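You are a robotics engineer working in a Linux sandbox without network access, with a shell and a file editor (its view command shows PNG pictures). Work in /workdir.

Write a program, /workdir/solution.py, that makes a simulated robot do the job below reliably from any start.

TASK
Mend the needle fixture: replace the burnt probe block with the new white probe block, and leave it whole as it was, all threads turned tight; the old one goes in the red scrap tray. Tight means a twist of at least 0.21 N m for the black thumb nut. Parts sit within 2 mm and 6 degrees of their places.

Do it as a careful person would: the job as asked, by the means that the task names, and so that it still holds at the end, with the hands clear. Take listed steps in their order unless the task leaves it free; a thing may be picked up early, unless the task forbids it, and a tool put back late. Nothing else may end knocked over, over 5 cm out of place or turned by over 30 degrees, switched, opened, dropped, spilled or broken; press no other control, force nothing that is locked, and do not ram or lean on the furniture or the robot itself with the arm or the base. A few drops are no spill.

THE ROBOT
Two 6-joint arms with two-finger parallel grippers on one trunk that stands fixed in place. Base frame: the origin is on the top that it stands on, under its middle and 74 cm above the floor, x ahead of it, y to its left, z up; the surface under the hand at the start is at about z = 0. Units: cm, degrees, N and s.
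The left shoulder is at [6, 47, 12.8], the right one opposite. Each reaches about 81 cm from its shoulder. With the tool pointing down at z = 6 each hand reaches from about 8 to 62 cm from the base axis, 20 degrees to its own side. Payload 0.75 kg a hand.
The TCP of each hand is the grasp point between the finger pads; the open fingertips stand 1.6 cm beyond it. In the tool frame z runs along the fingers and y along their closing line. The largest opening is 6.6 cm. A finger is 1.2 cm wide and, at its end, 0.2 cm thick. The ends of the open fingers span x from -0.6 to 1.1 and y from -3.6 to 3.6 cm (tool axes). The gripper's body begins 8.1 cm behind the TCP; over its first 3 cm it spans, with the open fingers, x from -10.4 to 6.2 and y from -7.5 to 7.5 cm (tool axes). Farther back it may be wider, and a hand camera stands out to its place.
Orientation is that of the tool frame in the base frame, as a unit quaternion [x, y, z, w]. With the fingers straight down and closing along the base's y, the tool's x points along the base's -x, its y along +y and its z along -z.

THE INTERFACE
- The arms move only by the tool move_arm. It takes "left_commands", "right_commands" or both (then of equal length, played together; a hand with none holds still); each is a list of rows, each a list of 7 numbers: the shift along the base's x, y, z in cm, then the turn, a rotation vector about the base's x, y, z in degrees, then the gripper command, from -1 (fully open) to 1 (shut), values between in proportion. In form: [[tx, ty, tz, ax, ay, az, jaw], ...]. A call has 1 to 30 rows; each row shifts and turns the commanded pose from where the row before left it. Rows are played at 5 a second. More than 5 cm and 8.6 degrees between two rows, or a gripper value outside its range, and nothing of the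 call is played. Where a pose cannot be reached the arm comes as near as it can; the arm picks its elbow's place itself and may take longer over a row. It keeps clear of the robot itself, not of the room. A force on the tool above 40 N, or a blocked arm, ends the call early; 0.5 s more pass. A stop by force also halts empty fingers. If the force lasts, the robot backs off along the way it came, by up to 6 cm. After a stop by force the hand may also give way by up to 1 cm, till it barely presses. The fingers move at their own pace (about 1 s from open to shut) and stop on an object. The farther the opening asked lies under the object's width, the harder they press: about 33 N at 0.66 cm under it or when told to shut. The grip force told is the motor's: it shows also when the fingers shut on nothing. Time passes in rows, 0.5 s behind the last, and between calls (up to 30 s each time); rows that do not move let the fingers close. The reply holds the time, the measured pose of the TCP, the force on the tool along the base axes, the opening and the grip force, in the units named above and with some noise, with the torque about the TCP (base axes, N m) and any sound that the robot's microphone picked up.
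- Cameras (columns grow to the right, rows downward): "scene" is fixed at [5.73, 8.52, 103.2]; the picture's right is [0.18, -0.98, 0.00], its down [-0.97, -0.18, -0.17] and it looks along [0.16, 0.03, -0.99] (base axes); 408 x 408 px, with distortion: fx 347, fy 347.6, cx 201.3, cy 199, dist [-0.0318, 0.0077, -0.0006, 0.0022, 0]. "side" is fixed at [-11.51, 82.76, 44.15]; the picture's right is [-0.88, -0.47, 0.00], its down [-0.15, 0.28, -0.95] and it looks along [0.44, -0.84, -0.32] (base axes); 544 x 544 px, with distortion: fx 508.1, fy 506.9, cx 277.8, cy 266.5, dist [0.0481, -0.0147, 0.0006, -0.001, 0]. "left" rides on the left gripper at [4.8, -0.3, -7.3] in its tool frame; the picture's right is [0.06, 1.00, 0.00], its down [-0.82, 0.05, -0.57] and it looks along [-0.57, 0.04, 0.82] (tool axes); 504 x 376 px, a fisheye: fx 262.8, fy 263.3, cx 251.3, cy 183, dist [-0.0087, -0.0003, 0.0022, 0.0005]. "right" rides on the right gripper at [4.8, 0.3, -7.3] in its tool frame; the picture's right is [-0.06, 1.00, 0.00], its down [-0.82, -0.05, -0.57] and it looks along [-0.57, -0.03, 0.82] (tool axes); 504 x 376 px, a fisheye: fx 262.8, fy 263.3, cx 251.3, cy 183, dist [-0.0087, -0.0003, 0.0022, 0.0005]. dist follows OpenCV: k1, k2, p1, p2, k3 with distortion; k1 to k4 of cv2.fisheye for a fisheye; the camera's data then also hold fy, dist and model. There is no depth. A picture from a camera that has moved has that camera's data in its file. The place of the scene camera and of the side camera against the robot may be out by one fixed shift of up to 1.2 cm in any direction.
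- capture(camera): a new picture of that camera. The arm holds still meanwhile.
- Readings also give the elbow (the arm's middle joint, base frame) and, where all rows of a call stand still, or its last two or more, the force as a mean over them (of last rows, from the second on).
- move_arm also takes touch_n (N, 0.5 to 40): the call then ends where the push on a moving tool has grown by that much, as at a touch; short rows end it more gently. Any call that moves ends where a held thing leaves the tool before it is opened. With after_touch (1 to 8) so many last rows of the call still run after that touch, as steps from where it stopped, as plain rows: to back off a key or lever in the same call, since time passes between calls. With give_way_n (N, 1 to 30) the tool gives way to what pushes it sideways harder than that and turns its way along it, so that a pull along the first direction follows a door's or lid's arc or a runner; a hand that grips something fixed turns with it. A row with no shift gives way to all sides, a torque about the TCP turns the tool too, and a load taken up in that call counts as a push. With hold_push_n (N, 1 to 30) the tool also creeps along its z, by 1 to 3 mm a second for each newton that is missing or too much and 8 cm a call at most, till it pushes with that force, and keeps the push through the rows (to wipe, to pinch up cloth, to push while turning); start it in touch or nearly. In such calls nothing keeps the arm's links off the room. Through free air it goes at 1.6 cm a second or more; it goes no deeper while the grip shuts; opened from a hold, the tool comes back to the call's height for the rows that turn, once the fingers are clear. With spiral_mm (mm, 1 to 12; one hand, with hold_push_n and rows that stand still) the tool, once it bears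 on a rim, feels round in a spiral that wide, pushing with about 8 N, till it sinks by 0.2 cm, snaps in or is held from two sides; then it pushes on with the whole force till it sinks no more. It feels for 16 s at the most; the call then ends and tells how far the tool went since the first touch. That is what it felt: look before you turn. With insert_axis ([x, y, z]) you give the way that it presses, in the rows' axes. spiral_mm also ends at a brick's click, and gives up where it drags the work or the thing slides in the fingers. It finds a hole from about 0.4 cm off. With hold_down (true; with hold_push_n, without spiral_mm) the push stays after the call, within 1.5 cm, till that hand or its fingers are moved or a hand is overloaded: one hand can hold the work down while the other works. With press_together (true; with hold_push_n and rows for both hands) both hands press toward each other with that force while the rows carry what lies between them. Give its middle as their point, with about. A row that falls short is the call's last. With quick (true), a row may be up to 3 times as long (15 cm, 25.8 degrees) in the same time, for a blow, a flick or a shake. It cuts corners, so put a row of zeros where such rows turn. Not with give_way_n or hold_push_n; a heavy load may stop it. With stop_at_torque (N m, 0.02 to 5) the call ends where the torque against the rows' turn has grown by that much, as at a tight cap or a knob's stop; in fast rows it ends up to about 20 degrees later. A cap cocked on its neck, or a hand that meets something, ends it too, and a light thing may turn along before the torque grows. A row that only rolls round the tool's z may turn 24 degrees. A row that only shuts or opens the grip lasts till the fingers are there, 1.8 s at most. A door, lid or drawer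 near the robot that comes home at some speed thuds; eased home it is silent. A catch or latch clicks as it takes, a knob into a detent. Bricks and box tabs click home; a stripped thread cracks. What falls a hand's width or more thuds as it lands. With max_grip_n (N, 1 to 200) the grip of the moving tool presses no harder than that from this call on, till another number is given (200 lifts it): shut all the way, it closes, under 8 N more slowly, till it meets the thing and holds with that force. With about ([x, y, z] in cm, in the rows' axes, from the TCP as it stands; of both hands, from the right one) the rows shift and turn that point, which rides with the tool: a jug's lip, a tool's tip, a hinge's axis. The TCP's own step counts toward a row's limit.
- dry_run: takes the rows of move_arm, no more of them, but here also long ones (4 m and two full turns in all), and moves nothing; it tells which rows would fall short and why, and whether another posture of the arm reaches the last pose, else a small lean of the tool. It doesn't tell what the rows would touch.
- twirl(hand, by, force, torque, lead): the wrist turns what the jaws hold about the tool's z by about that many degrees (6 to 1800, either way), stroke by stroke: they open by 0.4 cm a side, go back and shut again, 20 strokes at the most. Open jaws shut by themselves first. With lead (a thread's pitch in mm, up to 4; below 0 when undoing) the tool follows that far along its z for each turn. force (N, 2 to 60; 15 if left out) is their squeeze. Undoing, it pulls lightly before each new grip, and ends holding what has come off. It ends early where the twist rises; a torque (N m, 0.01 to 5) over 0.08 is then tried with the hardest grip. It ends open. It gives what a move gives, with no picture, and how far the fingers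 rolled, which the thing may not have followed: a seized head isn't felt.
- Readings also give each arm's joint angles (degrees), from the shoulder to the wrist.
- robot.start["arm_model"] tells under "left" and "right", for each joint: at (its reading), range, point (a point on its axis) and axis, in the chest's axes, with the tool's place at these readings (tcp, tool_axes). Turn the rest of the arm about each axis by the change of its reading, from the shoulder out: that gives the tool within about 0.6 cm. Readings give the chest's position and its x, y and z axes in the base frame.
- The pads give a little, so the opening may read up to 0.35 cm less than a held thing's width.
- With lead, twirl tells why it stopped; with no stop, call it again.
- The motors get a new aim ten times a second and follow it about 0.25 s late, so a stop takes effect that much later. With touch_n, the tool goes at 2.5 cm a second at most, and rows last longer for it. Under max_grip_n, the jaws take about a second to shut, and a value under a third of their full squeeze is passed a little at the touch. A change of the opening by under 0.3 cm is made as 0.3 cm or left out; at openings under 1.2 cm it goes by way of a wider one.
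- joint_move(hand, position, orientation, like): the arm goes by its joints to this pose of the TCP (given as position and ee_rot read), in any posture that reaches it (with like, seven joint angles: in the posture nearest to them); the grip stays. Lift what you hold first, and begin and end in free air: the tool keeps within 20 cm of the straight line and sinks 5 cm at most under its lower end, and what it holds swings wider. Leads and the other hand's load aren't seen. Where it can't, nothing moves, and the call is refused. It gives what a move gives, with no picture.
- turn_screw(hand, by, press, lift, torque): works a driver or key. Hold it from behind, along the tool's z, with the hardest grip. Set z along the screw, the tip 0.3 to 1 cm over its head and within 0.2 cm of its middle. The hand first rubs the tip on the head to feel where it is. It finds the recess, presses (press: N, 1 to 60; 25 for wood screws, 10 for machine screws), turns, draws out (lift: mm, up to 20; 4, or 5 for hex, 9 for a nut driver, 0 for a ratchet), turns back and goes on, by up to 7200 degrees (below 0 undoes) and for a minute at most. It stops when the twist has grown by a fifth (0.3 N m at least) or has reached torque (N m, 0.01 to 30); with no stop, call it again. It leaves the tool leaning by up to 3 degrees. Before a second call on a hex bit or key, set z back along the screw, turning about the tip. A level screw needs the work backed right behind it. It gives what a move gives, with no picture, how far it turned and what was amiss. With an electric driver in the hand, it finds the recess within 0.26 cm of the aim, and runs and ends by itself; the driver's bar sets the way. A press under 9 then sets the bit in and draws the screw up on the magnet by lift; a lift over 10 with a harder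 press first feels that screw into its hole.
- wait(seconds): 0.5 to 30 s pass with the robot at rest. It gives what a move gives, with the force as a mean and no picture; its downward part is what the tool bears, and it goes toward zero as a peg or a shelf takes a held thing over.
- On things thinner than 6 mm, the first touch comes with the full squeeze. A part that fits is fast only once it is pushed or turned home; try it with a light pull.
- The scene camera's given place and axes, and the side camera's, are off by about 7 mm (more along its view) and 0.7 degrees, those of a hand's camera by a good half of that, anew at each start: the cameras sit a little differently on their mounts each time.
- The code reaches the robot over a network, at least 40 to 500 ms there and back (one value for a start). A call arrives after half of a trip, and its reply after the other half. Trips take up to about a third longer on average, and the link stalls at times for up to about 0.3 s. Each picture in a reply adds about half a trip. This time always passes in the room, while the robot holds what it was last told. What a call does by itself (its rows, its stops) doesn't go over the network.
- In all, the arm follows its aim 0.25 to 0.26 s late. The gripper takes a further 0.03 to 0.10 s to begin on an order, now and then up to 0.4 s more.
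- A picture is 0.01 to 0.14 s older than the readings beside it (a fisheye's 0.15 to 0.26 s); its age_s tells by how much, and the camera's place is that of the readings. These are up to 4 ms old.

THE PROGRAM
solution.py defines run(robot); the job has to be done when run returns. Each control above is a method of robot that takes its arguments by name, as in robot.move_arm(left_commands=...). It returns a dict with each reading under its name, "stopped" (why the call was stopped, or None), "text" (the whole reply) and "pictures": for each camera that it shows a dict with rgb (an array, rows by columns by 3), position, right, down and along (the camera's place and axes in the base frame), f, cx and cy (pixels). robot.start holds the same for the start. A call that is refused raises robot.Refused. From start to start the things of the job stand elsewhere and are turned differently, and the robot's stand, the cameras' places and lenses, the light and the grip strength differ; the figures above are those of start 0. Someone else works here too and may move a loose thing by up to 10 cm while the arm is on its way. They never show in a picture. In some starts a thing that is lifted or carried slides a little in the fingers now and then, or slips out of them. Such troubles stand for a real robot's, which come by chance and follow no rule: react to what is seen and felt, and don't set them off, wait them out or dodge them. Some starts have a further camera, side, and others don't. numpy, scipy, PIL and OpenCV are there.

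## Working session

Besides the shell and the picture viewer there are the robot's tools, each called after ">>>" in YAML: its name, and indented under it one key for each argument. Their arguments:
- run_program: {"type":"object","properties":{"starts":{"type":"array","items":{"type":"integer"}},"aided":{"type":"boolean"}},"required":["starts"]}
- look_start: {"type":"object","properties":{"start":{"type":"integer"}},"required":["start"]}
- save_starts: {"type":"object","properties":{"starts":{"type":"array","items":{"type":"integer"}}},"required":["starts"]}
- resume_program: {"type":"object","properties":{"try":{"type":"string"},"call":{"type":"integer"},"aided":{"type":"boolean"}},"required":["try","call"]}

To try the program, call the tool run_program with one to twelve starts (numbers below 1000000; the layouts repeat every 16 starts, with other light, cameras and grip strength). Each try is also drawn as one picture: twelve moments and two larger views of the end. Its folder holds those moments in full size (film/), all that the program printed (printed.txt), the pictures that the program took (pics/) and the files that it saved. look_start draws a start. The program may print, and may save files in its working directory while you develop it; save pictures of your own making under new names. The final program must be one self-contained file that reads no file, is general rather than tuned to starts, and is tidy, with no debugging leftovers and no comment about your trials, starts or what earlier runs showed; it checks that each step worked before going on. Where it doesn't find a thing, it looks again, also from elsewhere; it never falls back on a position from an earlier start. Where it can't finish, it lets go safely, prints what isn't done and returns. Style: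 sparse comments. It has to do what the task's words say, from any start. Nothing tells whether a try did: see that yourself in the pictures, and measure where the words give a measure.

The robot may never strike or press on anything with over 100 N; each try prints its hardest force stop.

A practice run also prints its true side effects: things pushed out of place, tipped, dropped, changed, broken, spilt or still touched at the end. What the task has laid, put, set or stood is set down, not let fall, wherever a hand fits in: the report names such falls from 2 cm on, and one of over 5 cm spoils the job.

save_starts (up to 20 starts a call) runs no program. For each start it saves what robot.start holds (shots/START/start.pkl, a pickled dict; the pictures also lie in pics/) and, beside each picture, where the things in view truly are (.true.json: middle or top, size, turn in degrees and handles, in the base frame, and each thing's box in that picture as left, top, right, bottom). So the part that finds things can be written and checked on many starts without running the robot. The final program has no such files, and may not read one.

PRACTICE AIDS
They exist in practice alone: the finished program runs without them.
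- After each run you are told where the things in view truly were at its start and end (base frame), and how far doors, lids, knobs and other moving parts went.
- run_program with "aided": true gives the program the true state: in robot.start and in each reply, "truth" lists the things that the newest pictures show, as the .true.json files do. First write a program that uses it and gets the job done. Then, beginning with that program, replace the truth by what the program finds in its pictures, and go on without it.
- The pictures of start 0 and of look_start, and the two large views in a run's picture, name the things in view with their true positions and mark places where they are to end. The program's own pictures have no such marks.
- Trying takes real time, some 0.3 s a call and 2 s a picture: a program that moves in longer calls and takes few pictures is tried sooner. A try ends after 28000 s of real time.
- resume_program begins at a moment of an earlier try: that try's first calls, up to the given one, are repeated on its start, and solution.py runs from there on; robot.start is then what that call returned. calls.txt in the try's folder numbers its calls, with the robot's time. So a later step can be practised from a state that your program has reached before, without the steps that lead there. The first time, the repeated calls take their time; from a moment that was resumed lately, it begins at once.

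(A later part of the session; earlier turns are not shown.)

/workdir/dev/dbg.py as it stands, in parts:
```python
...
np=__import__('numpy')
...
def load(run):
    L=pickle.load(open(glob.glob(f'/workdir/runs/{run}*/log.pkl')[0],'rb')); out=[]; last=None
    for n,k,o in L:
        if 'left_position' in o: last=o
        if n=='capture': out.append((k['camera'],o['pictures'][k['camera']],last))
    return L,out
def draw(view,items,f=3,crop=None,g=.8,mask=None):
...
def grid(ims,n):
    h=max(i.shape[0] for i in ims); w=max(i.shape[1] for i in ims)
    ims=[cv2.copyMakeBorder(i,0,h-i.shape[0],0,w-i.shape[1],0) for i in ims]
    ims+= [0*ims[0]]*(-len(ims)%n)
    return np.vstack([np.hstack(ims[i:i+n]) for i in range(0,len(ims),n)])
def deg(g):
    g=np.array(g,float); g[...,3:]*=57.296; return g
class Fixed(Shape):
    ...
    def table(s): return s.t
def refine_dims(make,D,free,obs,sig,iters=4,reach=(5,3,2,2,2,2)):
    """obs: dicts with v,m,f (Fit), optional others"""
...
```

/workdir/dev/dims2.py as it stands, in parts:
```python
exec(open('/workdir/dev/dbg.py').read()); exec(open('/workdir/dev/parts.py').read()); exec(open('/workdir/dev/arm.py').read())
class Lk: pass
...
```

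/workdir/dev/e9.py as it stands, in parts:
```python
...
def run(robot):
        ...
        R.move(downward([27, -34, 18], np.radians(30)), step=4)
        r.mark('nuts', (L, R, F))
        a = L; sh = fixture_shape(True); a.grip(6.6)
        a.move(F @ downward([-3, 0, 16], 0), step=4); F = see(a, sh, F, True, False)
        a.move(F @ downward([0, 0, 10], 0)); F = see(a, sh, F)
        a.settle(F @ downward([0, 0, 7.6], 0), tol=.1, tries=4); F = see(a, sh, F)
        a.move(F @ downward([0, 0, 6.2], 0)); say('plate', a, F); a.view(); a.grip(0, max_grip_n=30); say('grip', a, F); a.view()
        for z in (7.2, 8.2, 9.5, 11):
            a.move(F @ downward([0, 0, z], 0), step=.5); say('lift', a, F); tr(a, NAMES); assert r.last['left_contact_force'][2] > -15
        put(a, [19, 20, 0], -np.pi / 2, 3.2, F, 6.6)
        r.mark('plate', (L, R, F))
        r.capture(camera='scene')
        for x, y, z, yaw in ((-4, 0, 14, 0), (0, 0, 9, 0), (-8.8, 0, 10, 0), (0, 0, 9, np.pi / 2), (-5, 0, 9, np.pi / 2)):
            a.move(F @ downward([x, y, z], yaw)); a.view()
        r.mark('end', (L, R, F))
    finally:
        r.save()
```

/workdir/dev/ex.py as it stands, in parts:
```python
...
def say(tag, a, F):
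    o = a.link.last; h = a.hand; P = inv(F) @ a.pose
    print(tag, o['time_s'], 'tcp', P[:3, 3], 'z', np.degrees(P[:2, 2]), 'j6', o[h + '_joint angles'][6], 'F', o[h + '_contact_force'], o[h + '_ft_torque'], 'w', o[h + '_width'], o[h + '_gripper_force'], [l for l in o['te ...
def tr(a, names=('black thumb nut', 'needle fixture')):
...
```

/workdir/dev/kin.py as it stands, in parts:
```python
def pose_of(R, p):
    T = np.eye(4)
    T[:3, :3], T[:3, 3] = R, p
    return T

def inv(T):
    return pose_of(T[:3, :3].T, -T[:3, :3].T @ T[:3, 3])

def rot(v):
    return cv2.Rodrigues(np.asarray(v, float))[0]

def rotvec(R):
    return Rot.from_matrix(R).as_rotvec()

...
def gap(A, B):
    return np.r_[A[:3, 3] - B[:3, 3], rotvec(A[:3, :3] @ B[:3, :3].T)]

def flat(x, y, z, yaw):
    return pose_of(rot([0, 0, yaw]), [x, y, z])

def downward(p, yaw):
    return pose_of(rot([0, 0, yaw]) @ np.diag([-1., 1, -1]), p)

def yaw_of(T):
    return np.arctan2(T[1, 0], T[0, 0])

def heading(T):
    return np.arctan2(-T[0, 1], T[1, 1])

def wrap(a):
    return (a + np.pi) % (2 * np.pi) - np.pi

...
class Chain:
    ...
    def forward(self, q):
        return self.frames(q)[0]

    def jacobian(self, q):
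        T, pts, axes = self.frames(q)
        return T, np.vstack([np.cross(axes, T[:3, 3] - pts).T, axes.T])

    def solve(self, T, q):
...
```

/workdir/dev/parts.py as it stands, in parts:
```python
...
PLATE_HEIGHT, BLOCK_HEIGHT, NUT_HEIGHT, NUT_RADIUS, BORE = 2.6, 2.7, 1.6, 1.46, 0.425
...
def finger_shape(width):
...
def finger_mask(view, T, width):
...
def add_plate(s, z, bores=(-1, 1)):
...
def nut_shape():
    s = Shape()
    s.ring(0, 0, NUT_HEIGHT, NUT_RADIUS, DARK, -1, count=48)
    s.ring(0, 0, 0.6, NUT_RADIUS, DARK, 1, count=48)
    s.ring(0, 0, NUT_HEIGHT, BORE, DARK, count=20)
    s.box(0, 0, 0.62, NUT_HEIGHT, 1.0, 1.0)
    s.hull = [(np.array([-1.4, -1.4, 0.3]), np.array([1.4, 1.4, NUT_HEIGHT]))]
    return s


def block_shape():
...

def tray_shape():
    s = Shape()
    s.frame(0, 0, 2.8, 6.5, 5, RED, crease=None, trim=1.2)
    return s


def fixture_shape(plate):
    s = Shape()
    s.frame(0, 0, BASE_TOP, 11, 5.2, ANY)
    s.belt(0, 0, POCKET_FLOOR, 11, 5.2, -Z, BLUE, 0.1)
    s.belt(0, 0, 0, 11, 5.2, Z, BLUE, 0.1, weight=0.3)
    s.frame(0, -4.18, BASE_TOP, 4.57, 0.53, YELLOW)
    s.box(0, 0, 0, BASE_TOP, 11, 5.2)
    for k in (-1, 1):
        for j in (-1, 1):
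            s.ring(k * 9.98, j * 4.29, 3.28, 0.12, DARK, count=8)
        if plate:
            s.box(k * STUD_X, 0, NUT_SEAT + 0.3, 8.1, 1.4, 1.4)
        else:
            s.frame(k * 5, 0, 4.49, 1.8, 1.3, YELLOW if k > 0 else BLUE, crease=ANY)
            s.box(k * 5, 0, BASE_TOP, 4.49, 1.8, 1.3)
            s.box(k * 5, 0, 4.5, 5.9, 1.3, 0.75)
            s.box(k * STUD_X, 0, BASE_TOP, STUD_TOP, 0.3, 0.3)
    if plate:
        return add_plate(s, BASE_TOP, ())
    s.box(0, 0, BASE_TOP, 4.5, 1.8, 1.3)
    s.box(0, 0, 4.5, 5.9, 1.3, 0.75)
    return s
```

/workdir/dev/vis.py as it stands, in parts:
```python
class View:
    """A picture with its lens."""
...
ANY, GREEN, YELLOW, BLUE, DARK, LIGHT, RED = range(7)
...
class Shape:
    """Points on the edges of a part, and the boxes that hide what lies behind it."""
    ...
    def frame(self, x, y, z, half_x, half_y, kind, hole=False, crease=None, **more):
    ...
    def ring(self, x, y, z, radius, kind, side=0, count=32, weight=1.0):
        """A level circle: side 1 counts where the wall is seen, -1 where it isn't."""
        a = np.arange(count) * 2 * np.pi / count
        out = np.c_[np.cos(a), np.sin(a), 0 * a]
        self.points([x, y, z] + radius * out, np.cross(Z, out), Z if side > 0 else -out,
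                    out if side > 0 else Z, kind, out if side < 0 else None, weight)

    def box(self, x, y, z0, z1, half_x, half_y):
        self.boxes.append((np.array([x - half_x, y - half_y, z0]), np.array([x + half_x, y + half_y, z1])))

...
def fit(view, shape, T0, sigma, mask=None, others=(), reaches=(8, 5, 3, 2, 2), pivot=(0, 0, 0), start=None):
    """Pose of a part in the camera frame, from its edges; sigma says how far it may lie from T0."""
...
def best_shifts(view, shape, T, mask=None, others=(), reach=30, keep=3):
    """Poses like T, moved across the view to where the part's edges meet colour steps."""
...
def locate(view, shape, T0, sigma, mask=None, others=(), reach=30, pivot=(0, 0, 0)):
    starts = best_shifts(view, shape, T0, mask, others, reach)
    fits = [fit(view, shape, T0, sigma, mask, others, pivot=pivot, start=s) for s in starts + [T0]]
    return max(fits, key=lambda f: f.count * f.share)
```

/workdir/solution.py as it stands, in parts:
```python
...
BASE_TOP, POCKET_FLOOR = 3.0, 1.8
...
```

```bash
cd /workdir; cat > tmp/l.py <<'E'
import pickle,glob,re,collections
seen=collections.Counter()
for f in sorted(glob.glob('runs/*/log.pkl')):
    try: L=pickle.load(open(f,'rb'))
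    except Exception as e: print(f,e); continue
    for n,k,o in L:
        t=' | '.join(l for l in o.get('text','').split('\n') if not l.startswith(('left_', 'right_', 'chest', 'time_s', 'left joints', 'right joints')))
        key=(n,re.sub(r'[-\d.]+','#',str(o.get('stopped'))),re.sub(r'[-\d.]+','#',t)[:700])
        if n in('move_arm','twirl','wait') and key not in seen: print(f[5:16],n,repr(o.get('stopped')),'::',t[:700])
        seen[key]+=1
L=pickle.load(open('runs/014_start2/log.pkl','rb'))
for i,(n,k,o) in enumerate(L):
    if n=='move_arm' and 'right_commands' in k: 
        import numpy as np; print(i,np.sum(k['right_commands'],0)[:6].round(1),o['right_position'],o['right_joint angles'],'OUT' if 'reach' in o['text'] else '')
print(L[0][2].get('arm_model',{}).get('left',{}).get('range'))
import numpy as np
st=pickle.load(open('shots/2/start.pkl','rb')); print(st['arm_model']['left']['range'],st['arm_model']['left']['point'],st['arm_model']['right']['point'])
E
python3 tmp/l.py
```

```text
002_start2/ move_arm None :: 
002_start2/ move_arm None :: right hand out of reach, approached as far as the arm can: row 2 (row 2: the arm is stretched; short by 0.9 cm and 0.0 degrees)
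002_start2/ wait None :: 
006_start2/ twirl 'the grip shut on nothing' :: fingers rolled: -193.0 | strokes: 5 | stopped: the grip shut on nothing
006_start2/ twirl 'the jaws are shut, and hold nothing' :: fingers rolled: 0.0 | strokes: 0 | stopped: the jaws are shut, and hold nothing
010_start2/ move_arm "stopped in row 18 (left hand): the force on the tool changed by as much as was asked; the commanded pose now lies on the row's line, as far along as the tool got" :: stopped in row 18 (left hand): the force on the tool changed by as much as was asked; the commanded pose now lies on the row's line, as far along as the tool got
012_start2/ move_arm 'stopped in row 7 (right hand): the held thing left the tool; the commanded pose is now the measured one' :: stopped in row 7 (right hand): the held thing left the tool; the commanded pose is now the measured one
012_start2/ move_arm None :: right hand out of reach, approached as far as the arm can: row 6 (row 6: joint 6 at its end (1 is at the shoulder); short by 0.1 cm and 6.0 degrees)
012_start2/ move_arm "stopped in row 6 (right hand): the force on the tool changed by as much as was asked; the commanded pose now lies on the row's line, as far along as the tool got" :: stopped in row 6 (right hand): the force on the tool changed by as much as was asked; the commanded pose now lies on the row's line, as far along as the tool got
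012_start2/ move_arm 'stopped in row 8 (left hand): the arm was blocked; the commanded pose is now the measured one' :: stops so far: 1 | stopped in row 8 (left hand): the arm was blocked; the commanded pose is now the measured one
012_start2/ move_arm None :: stops so far: 1
012_start2/ move_arm 'stopped in row 3 (left hand): the force on the tool passed its limit at 40 N (the readings are from after the stop); the commanded pose is now the measured one' :: stops so far: 2, the hardest at 40 N | stopped in row 3 (left hand): the force on the tool passed its limit at 40 N (the readings are from after the stop); the commanded pose is now the measured one
012_start2/ move_arm "stopped in row 2 (left hand): the force on the tool changed by as much as was asked; the commanded pose now lies on the row's line, as far along as the tool got" :: stops so far: 2, the hardest at 40 N | stopped in row 2 (left hand): the force on the tool changed by as much as was asked; the commanded pose now lies on the row's line, as far along as the tool got
012_start2/ move_arm None :: stops so far: 2, the hardest at 40 N
014_start2/ move_arm None :: left hand out of reach, approached as far as the arm can: row 25 (row 25: joint 6 at its end (1 is at the shoulder); short by 0.3 cm and 4.0 degrees)
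44 [0. 0. 0. 0. 0. 0.] [27.14, -33.82, 18.48] [31.9, -21.5, 0.0, 120.0, 0.0, 79.5, 2.8] 
45 [ 0.   0.   0.  -3.5 -1.  90.7] [26.98, -33.89, 18.49] [32.2, -21.3, 0.0, 119.9, -0.3, 80.2, -86.8] 
46 [-2.5 10.9 -4.9 -1.   1.3 19.5] [24.45, -23.21, 13.54] [52.4, -7.3, 0.0, 116.4, -0.3, 71.9, -86.6] 
48 [ 0.   0.   0.  -0.  -0.   1.3] [24.44, -23.14, 13.57] [52.5, -7.3, 0.0, 116.3, -0.3, 71.8, -87.7] 
49 [-0.2 -0.2 -5.9  0.6 -0.3 -1.5] [24.42, -23.03, 8.02] [52.6, -3.5, 0.0, 123.8, -0.2, 59.1, -86.6] 
51 [ 0.   0.   0.  -1.  -0.5 46.8] [24.42, -23.12, 7.94] [52.8, -3.4, 0.0, 123.8, -0.8, 59.3, -132.2] 
52 [ 0.1  0.1  1.1  2.1 -1.2 -2. ] [24.4, -23.11, 8.13] [52.8, -3.9, 0.0, 124.0, -0.7, 59.1, -131.2] 
54 [ 0.   0.   0.  -2.  -2.1 46.7] [24.24, -22.98, 8.15] [53.8, -3.9, 0.0, 124.0, -1.7, 59.0, -174.9] 
55 [ 0.   0.  -0.1  0.4  0.1 -1.4] [24.29, -22.87, 8.23] [53.7, -4.2, 0.0, 124.1, -1.4, 58.7, -175.1] 
57 [   0.     0.     0.    13.3   16.2 -313.2] [24.39, -23.02, 8.24] [53.1, -4.8, 0.0, 124.8, -1.1, 57.7, 137.6] 
58 [ 0.1 -0.1 -0.9 -1.3  1.8 -1.6] [24.41, -23.17, 8.09] [52.7, -4.5, 0.0, 124.8, -0.7, 57.9, 138.7] 
60 [ 0.   0.   0.  -0.5 -1.3 45.6] [24.45, -23.2, 8.03] [52.1, -4.4, 0.0, 124.8, 0.1, 57.9, 93.1] 
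61 [-0.   0.1 -0.  -0.3  0.3 -0.3] [24.46, -23.2, 7.91] [52.0, -4.2, 0.0, 124.8, 0.3, 57.8, 92.9] 
63 [  11.9   11.6   12.1    1.4    3.6 -155.7] [30.94, -17.07, 14.15] [50.3, 7.5, 0.0, 97.3, -0.3, 74.8, 175.1] OUT
[[-175.0, 175.0], [-104.0, 70.0], [0.0, 0.0], [2.0, 178.0], [-175.0, 175.0], [-105.0, 126.0], [-175.0, 175.0]]
[[-175.0, 175.0], [-104.0, 70.0], [0.0, 0.0], [2.0, 178.0], [-175.0, 175.0], [-105.0, 126.0], [-175.0, 175.0]] [[6.0, 47.0, -4.8], [6.0, 47.0, 0.0], [6.0, 47.0, 0.0], [16.43, 33.3, 25.28], [28.2, 17.83, 29.99], [34.09, 10.1, 32.35], [33.99, 10.22, 21.88]] [[6.0, -47.0, -4.8], [6.0, -47.0, 0.0], [6.0, -47.0, 0.0], [12.6, -39.1, 28.8], [25.1, -24.12, 33.21], [31.35, -16.64, 35.41], [31.29, -16.71, 24.94]]
```

```bash
cd /workdir/dev; cat > arm.py <<'E'
# how far each joint's command has to lead before friction lets it move
SLACK = np.radians([0.1, 1.0, 0.25, 0.15, 0.2, 0.2])
FINE = np.radians([0.05, 0.15, 0.15, 0.2, 0.2, 0.25])
OPENING = 6.6
ROLL = 160


class Snag(Exception):
    """A step went wrong and may be tried again."""


def read_pose(reply, hand):
    return pose_of(Rot.from_quat(reply[hand + '_ee_rot']).as_matrix(), reply[hand + '_position'])


class Sight:
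    """A hand camera's picture with its place and the fingers masked."""

    def __init__(self, arm):
        self.view = View(arm.link.capture(camera=arm.hand)['pictures'][arm.hand])
        self.mask = finger_mask(self.view, inv(arm.mount), arm.width)
        self.arm = arm

    @property
    def eye(self):
        return self.arm.pose @ self.arm.mount


class Arm:
    """One arm: keeps track of its commanded pose and of how far its readings lie from the truth."""

    def __init__(self, link, hand):
        self.link, self.hand = link, hand
        self.chain = Chain(link.start, hand)
        self.shoulder = self.chain.point[0, :2]
        self.sense = np.sign(self.chain.axis[5, 2])
        self.bias, self.cov, self.anchor = np.zeros(6), None, None
        read = read_pose(link.start, hand)
        plumb = downward(read[:3, 3], 0)
        self.aim = self.chain.solve(pose_of(rot(0.7 * gap(plumb, read)[3:]) @ plumb[:3, :3], read[:3, 3]), self.joints)
        self.lead, self.way = self.aim - self.joints, np.zeros(6)
        self.jaw = -1.0
        self.mount = self.given_mount = inv(read) @ View(link.start['pictures'][hand]).given
        self.held = self.in_hand = None

    @property
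    def joints(self):
        seed = np.radians(self.link.last[self.hand + '_joint angles'])[self.chain.keep]
        return self.chain.solve(read_pose(self.link.last, self.hand), seed)

    @property
    def pose(self):
        return self.chain.forward(self.joints + self.bias)

    @property
    def width(self):
        return self.link.last[self.hand + '_width']

    @property
    def force(self):
        return np.array(self.link.last[self.hand + '_contact_force'])

    @property
    def twist(self):
        return self.link.last[self.hand + '_ft_torque'][2]

    def distance(self, p):
        return np.linalg.norm(p[..., :2] - self.shoulder, axis=-1)

    def bearing(self, p):
        return np.arctan2(p[..., 1] - self.shoulder[1], p[..., 0] - self.shoulder[0])

    def roll(self, T):
        return wrap(heading(T) - self.bearing(T[:3, 3]))

    def facing(self, p, roll=0):
        return downward(p, self.bearing(np.asarray(p)) + np.radians(roll))

    @staticmethod
    def span(z):
        """How far from the shoulder the hand works well, pointing down at this height."""
        return np.sqrt(59.5 ** 2 - (z + 7.65) ** 2)

    def reaches(self, p):
        return (self.distance(p) < self.span(p[..., 2])) & (self.distance(p) > 19) & (np.abs(self.bearing(p)) < 1.75)

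    def within_reach(self, T):
        T, d = T.copy(), self.distance(T[:3, 3])
        T[:2, 3] = self.shoulder + (T[:2, 3] - self.shoulder) * np.clip(d, 18, self.span(T[2, 3]) + 0.5) / d
        return T

    def send(self, rows, **options):
        """Plays rows of shift, turn and jaw; tells whether a touch or twist that was asked for ended them."""
        rows = [[float(x) for x in row] for row in rows]
        for i in range(0, len(rows), 30):
            stopped = self.link.move_arm(**{self.hand + '_commands': rows[i:i + 30]}, **options)['stopped']
            if stopped and 'the measured one' in stopped:
                self.aim, self.way = self.joints, np.zeros(6)
                raise Snag(stopped)
            if stopped:
                return True
        return False

    def line(self, goal, step):
        """Poses from here to the goal, turning the way round that the wrist allows."""
        here = self.pose
        now = self.sense * (self.joints[5] + self.bias[5])
        spin = np.clip(self.roll(goal), -2.95, 2.95) - now + self.bearing(goal[:3, 3]) - self.bearing(here[:3, 3])
        spin += np.clip(wrap(heading(goal) - heading(here) - spin), -0.15, 0.15)
        tilt = rotvec(goal[:3, :3] @ (rot([0, 0, wrap(heading(goal) - heading(here))]) @ here[:3, :3]).T)
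        shift = goal[:3, 3] - here[:3, 3]
        n = max(2, int(np.ceil(max(np.linalg.norm(shift) / step, np.degrees(abs(spin) + np.linalg.norm(tilt)) / 7.5))))
        return [pose_of(rot(tilt * s) @ rot([0, 0, spin * s]) @ here[:3, :3], here[:3, 3] + shift * s)
                for s in np.arange(1, n + 1) / n]

    def follow(self, path, free=True):
        q, aim, way, rows = self.joints, self.aim, self.way, []
        for k, T in enumerate(path):
            ahead = self.chain.solve(self.within_reach(T), q + self.bias) - self.bias
            way = np.where(np.abs(ahead - q) * len(path) > FINE, np.sign(ahead - q), way)
            q = ahead
            new = q + self.lead + (way if k else (way + self.way) / 2) * SLACK
            new = np.clip(new, *(self.chain.range.T + [[0.03], [-0.03]]))
            d = gap(self.chain.forward(new), self.chain.forward(aim))
            d[3:] = np.degrees(d[3:])
            m = int(max(np.linalg.norm(d[:3]) / 4.9, np.linalg.norm(d[3:]) / 8.5)) + 1
            rows += [[*(d / m), self.jaw]] * m
            aim = new
        self.send(rows + [[0] * 6 + [self.jaw]])
        self.aim, self.way = aim, way
        if free:
            self.lead = self.lead + 0.6 * (aim - self.joints - way * SLACK - self.lead)

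    def move(self, goal, step=2.5, free=True):
        self.follow(self.line(goal, step), free)

    def settle(self, goal, off=0.08, rise=0.2, turn=0.8, tries=5):
        for _ in range(tries):
            e = gap(goal, self.pose)
            if np.hypot(*e[:2]) < off and abs(e[2]) < rise and np.degrees(np.linalg.norm(e[3:])) < turn:
                break
            self.move(goal, 1.2)

    def shift_aim(self, d):
        T = self.chain.forward(self.aim)
        T[:3, 3] += d
        self.aim = self.chain.solve(T, self.aim)

    def shift(self, d, rows=2):
        self.send([[*(np.array(d) / rows), 0, 0, 0, self.jaw]] * rows)
        self.shift_aim(d)

    def lower(self, depth, touch, step=0.3):
        n = min(30, int(np.ceil(depth / step)))
        touched = self.send([[0, 0, -depth / n, 0, 0, 0, self.jaw]] * n, touch_n=touch)
        reached = read_pose(self.link.last, self.hand)[2, 3] - self.chain.forward(self.aim)[2, 3]
        self.shift_aim([0, 0, reached if touched else -depth])
        return touched

    def set_jaw(self, width):
        self.jaw = float(np.clip(1 - 2 * width / OPENING, -1, 1))
        return [0] * 6 + [self.jaw]

    def grip(self, width, **options):
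        self.send([self.set_jaw(width)] * 2, **options)

    def stroke(self, to, width=None, step=23, **options):
        """Sets the fingers, then turns the last joint alone to an angle, anticlockwise from above."""
        angle = to * self.sense - np.degrees(self.aim[5])
        n = max(1, int(np.ceil(abs(angle) / step)))
        rows = [] if width is None else [self.set_jaw(width)]
        rows += [[0, 0, 0, *(self.chain.jacobian(self.aim)[1][3:, 5] * angle / n), self.jaw]] * n
        stopped = self.send(rows, **options)
        self.aim[5] = self.joints[5] if stopped else self.aim[5] + np.radians(angle)
        return stopped

    def calibrate(self, view):
        """Finds the camera's true place on the hand from the fingers' edges."""
        T0, shape = inv(self.given_mount), finger_shape(self.width)
        sigma = np.r_[[0.35] * 3, [np.radians(0.25)] * 3]
        starts = [s for dz in (-0.5, 0, 0.5) for s in best_shifts(view, shape, T0 @ flat(0, 0, dz, 0), reach=24, keep=1)]
        f = max((fit(view, shape, T0, sigma, pivot=self.given_mount[:3, 3], start=s) for s in starts), key=lambda f: f.count)
        self.mount = inv(f.pose)
        return f

    def learn(self, seen, still):
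        """Kalman update of the joint offsets from a sight of the fixture, which stands level on the table."""
        q = self.joints
        T, J = self.chain.jacobian(q + self.bias)
        fixture = T @ self.mount @ seen
        if self.cov is None:
            self.cov = np.diag(np.square(np.r_[np.zeros(6), 1.5, 1.5, np.radians(2)]))
            self.cov[:6, :6] = np.linalg.inv(np.diag(np.radians([1.5, 1.2, 1.5, 3, 3, 4]) ** -2.0) + J[:3].T @ J[:3] / 0.6 ** 2)
            self.anchor = np.array([*fixture[:2, 3], yaw_of(fixture)])
        elif not still:
            self.cov[6:, 6:] += np.diag(np.square([3, 3, 0.2]))
            self.anchor = np.array([*fixture[:2, 3], yaw_of(fixture)])
        measured = flat(*self.anchor[:2], 0, self.anchor[2]) @ inv(seen) @ inv(self.mount)
        lever = T[:3, 3] - [*self.anchor[:2], 0]
        H = np.c_[J, -np.r_[X, 0, 0, 0], -np.r_[Y, 0, 0, 0], -np.r_[np.cross(Z, lever), Z]]
        noise = np.diag(np.square(np.r_[[0.12] * 3, np.radians([0.3] * 3)]))
        K = self.cov @ H.T @ np.linalg.inv(H @ self.cov @ H.T + noise)
        e = gap(measured, T)
        self.cov = self.cov - K @ H @ self.cov
        self.bias, self.anchor = self.bias + (K @ e)[:6], self.anchor + (K @ e)[6:]
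        return e
E
python3 - <<'E'
p=open('/workdir/dev/parts.py').read()
p=p.replace("""    s.box(0, 0, 0.62, NUT_HEIGHT, 1.0, 1.0)
    s.hull = [(np.array([-1.4, -1.4, 0.3]), np.array([1.4, 1.4, NUT_HEIGHT]))]
""","""    s.box(0, 0, 0.62, NUT_HEIGHT, 1.0, 1.0)
""")
p=p[:p.index('def tray_shape')]+p[p.index('def fixture_shape'):]
open('/workdir/dev/parts.py','w').write(p)
E
cat > /workdir/tmp/h1.py <<'E'
exec(open('/workdir/dev/dbg.py').read())
for f in ('parts','find','arm'): exec(open(f'/workdir/dev/{f}.py').read())
class Lk: pass
def restore(path):
    u = pickle.Unpickler(open(path, 'rb')); u.persistent_load = lambda i: Lk() if i == 'link' else globals()[i]
    return u.load()
L,R,F=restore('/workdir/runs/013_start2/mark_end.pkl')
arms={'left':L,'right':R}
c13=load('013_start2')[1]; c14=load('014_start2')[1]
def ob(c):
    a=arms[c[0]]; a.link.last=c[2]; v=View(c[1]); return v,a.pose@a.mount,finger_mask(v,inv(a.mount),a.width),a
ims=[]
# nut height on the stud
for i in list(range(3,13))+list(range(19,30)):
    v,eye,m,a=ob(c13[i]); end=-1 if i<13 else 1
    f=locate(v,fixture_shape(True),inv(eye)@F,[.5]*3+[.03]*3,m,reach=20)
    fs=[fit(v,nut_shape(),f.pose@flat(end*8.8,0,6,0),[.04,.04,1,.01,.01,.01],m,start=f.pose@flat(end*8.8,0,z,0),reaches=(5,3,2,2)) for z in (5.6,6,6.4,6.9)]
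    g=max(fs,key=lambda f:f.count*f.share)
    print(i,f.count,round(f.share,2),'nut',g.count,round(g.share,2),(inv(f.pose)@g.pose)[:3,3],g.spread[:3])
for c,sh,h,piv in [(c13[i],nut_shape(),2.0,1.3) for i in (12,13,29,30)]+[(c13[i],add_plate(Shape(),0),3.2,2.6) for i in (39,40,41,42)]+[(c14[i],block_shape(),3.2,2) for i in (4,5,6,7)]:
    v,eye,m,a=ob(c); T0=inv(a.mount)@inv(downward([0,0,h],0))
    g=locate(v,sh,T0,[.4,.15,.4,.01,.06,.01],m,reach=14,pivot=(0,0,piv))
    print(g.count,round(g.share,2),deg(gap(inv(a.mount@g.pose),downward([0,0,h],0))),deg(g.spread))
    ims.append(draw(v,[(sh,g.pose,m)],2,crop=(130,0,380,300),mask=m))
cv2.imwrite('/workdir/tmp/a.png',grid(ims,4))
E
python3 /workdir/tmp/h1.py
```

```text
3 255 0.9 nut 65 0.96 [-8.79  0.    5.53] [0.02 0.02 0.05]
4 222 0.82 nut 50 0.74 [-8.81  0.02  5.62] [0.02 0.02 0.03]
5 235 0.86 nut 54 0.79 [-8.81  0.01  5.73] [0.02 0.02 0.04]
6 225 0.84 nut 60 0.88 [-8.82  0.    5.81] [0.02 0.02 0.03]
7 272 0.91 nut 62 0.91 [-8.81  0.    5.95] [0.02 0.02 0.04]
8 224 0.88 nut 68 1.0 [-8.81 -0.    6.05] [0.02 0.02 0.03]
9 247 0.9 nut 65 0.96 [-8.79 -0.01  6.2 ] [0.02 0.02 0.04]
10 233 0.91 nut 63 0.93 [-8.78  0.    6.23] [0.02 0.02 0.03]
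11 241 0.9 nut 65 0.96 [-8.83  0.01  6.28] [0.02 0.02 0.04]
12 152 0.92 nut 53 0.95 [-8.82 -0.02  6.35] [0.02 0.02 0.04]
19 512 0.98 nut 61 0.9 [ 8.79 -0.    5.52] [0.03 0.02 0.05]
20 167 1.0 nut 61 0.9 [ 8.79 -0.01  5.48] [0.03 0.02 0.05]
21 130 0.86 nut 54 0.79 [ 8.79 -0.01  5.59] [0.02 0.02 0.04]
22 127 0.87 nut 58 0.88 [ 8.8  -0.01  5.69] [0.03 0.02 0.04]
23 137 0.91 nut 63 0.93 [ 8.8  -0.    5.81] [0.03 0.02 0.04]
24 141 0.95 nut 61 0.9 [ 8.8  -0.01  5.92] [0.02 0.01 0.03]
25 143 0.95 nut 64 0.94 [ 8.8  -0.    6.05] [0.03 0.02 0.04]
26 142 0.89 nut 64 0.94 [ 8.79 -0.    6.14] [0.02 0.01 0.04]
27 154 0.98 nut 61 0.9 [ 8.8  -0.03  6.24] [0.02 0.01 0.04]
28 137 0.89 nut 64 0.94 [ 8.81 -0.01  6.26] [0.02 0.02 0.04]
29 223 0.88 nut 51 0.96 [ 8.77 -0.03  6.45] [0.02 0.02 0.05]
56 1.0 [-0.12  0.01  0.19 -0.05 -2.16  0.  ] [0.03 0.01 0.05 0.53 1.11 0.57]
56 1.0 [-0.11  0.01  0.2  -0.04 -1.96  0.  ] [0.03 0.01 0.05 0.53 1.12 0.57]
49 0.94 [ 0.02  0.01 -0.01 -0.04 -1.68  0.  ] [0.03 0.01 0.05 0.54 1.15 0.57]
51 0.98 [ 0.01  0.01 -0.    0.   -1.55 -0.  ] [0.03 0.01 0.05 0.54 1.16 0.57]
151 0.74 [ 0.17  0.01  0.21 -0.01 -0.36 -0.  ] [0.02 0.01 0.02 0.4  0.14 0.07]
154 0.75 [ 0.09  0.01  0.23 -0.07 -0.42  0.03] [0.01 0.01 0.02 0.4  0.14 0.08]
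153 0.75 [ 0.16  0.01  0.21  0.06 -0.4  -0.01] [0.02 0.01 0.02 0.42 0.14 0.06]
166 0.81 [ 0.09  0.    0.25  0.02 -0.33  0.09] [0.01 0.01 0.01 0.42 0.11 0.06]
72 0.89 [-0.08 -0.01  0.25 -0.05  2.27  0.1 ] [0.02 0.01 0.05 0.45 0.35 0.32]
74 0.96 [-0.14 -0.01  0.17 -0.16 -1.78  0.09] [0.02 0.01 0.05 0.45 0.36 0.33]
78 1.0 [-0.14 -0.    0.18  0.05 -1.62  0.03] [0.02 0.01 0.04 0.47 0.35 0.31]
78 1.0 [-0.15 -0.01  0.2   0.   -1.58  0.06] [0.02 0.01 0.04 0.46 0.35 0.31]
```

View /workdir/tmp/a.png

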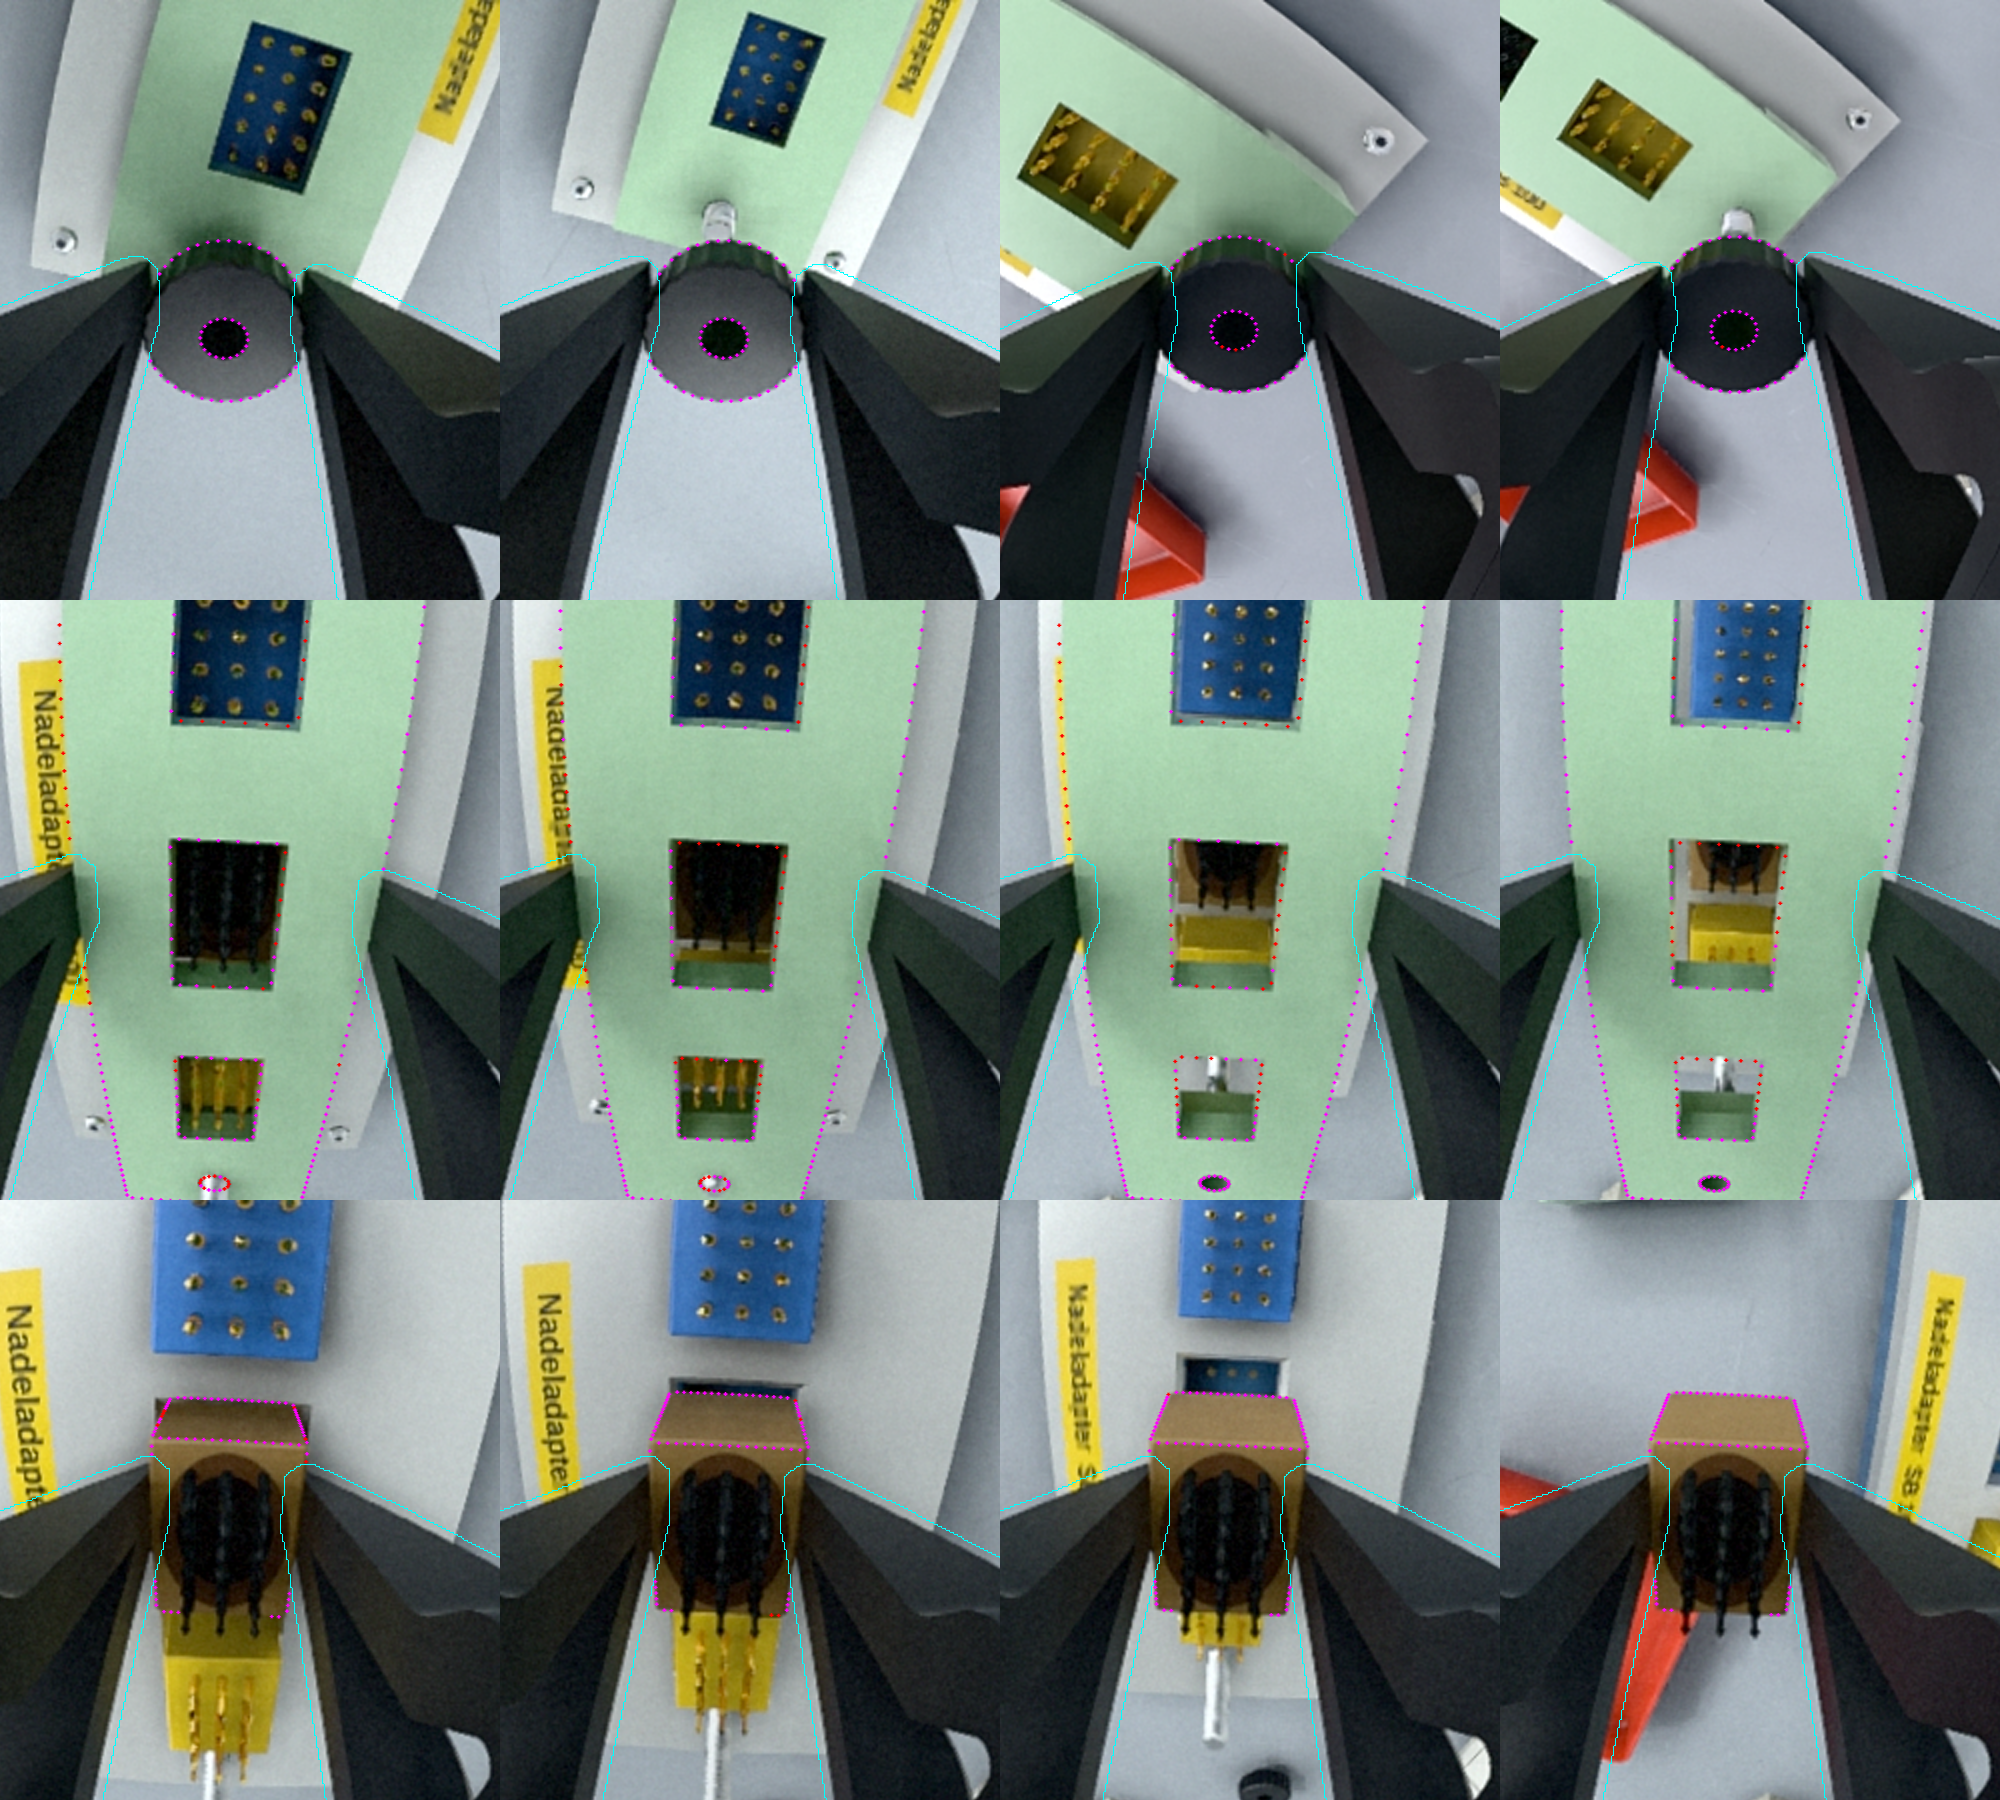

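```bash
cd /workdir; python3 - <<'E'
s=open('tmp/h1.py').read()
open('dev/off.py','w').write(s[:s.index("ims=[]")])
E
cat > tmp/h2.py <<'E'
exec(open('/workdir/dev/off.py').read())
def plate(D,z=0,s=None):
    s=s or Shape(); top=z+D['h']
    s.frame(0,0,top,10,D['y'],GREEN,crease=ANY,pitch=.2)
    for x in (-D['wp'],0,D['wp']): s.frame(x,0,top,D['wx'],D['wy'],ANY,hole=True,pitch=.15)
    s.box(0,0,z+1.7,top,10,2.7)
    return s
D=dict(h=2.6,y=2.7,wp=5,wx=1.51,wy=.96)
obs=[]
for i in (39,40,41,42):
    v,eye,m,a=ob(c13[i]); T0=inv(a.mount)@inv(downward([0,0,3.4],0))
    obs.append(dict(v=v,m=m,a=a,f=locate(v,plate(D),T0,[.4,.15,.4,.03,.06,.01],m,reach=14,pivot=(0,0,2.6))))
for i in (43,44,45):
    v,eye,m,a=ob(c13[i]); obs.append(dict(v=v,m=m,a=a,f=locate(v,plate(D),inv(eye)@flat(19,20.2,0,np.radians(-91)),[1,1,.3,.02,.02,.1],m,reach=30)))
D=refine_dims(plate,D,['y','wp','wx','wy'],obs,[1,1,1,.05,.05,.05],iters=5)
for o in obs: print(o['f'].count,o['f'].share,deg(gap(inv(o['a'].mount@o['f'].pose),downward([0,0,3.2],0))))
cv2.imwrite('/workdir/tmp/a.png',grid([draw(o['v'],[(plate(D),o['f'].pose,o['m'])],4,crop=(130,0,380,300)) for o in (obs[0],obs[3])],2))
def fix(N):
    s=Shape()
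    s.frame(0, 0, BASE_TOP, 11, 5.2, ANY); s.frame(0, -4.18, BASE_TOP, 4.57, 0.53, YELLOW); s.box(0, 0, 0, BASE_TOP, 11, 5.2)
    plate({**D,'h':N['ph']},3,s)
    for k in (-1,1):
        s.ring(k*8.8,0,N['t'],N['r'],DARK,-1,count=48); s.ring(k*8.8,0,N['b'],N['r'],DARK,1,count=48); s.box(k*8.8,0,6.2,7.0,1.2,1.2)
    return s
N=dict(ph=2.6,t=7.15,r=1.46,b=6.15); obs=[]
for i in (0,1,2,3,18,19,20):
    v,eye,m,a=ob(c13[i]); obs.append(dict(v=v,m=m,f=locate(v,fix(N),inv(eye)@F,[.5]*3+[.03]*3,m,reach=20)))
N=refine_dims(fix,N,list(N),obs,[1,1,1,.05,.05,.05],iters=5)
E
python3 tmp/h2.py
```

```text
0 0.231 {'y': 2.7, 'wp': 4.991, 'wx': 1.532, 'wy': 0.955}
1 0.199 {'y': 2.701, 'wp': 4.986, 'wx': 1.537, 'wy': 0.953}
2 0.187 {'y': 2.7, 'wp': 4.983, 'wx': 1.537, 'wy': 0.951}
3 0.18 {'y': 2.7, 'wp': 4.981, 'wx': 1.537, 'wy': 0.948}
4 0.18 {'y': 2.7, 'wp': 4.98, 'wx': 1.537, 'wy': 0.945}
263 0.796969696969697 [ 0.14  0.03  0.21 -0.44 -0.49 -0.02]
284 0.8554216867469879 [ 0.14  0.06  0.22 -1.7  -0.36  0.03]
261 0.7909090909090909 [ 0.14  0.02  0.2  -0.18 -0.53 -0.03]
291 0.879154078549849 [ 0.13  0.1   0.24 -3.15 -0.17  0.09]
320 0.903954802259887 [ 0.1   0.07  0.23 -3.76 -0.2   0.08]
363 1.0 [-0.04  0.01  4.06 -1.05 -0.38  0.1 ]
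365 1.0 [ 0.15  0.16  9.09 -0.73 -0.62  0.43]
0 0.179 {'ph': 2.584, 't': 7.104, 'r': 1.458, 'b': 6.136}
1 0.164 {'ph': 2.577, 't': 7.087, 'r': 1.46, 'b': 6.134}
2 0.161 {'ph': 2.576, 't': 7.084, 'r': 1.461, 'b': 6.138}
3 0.165 {'ph': 2.576, 't': 7.082, 'r': 1.461, 'b': 6.14}
4 0.164 {'ph': 2.576, 't': 7.081, 'r': 1.461, 'b': 6.141}
```

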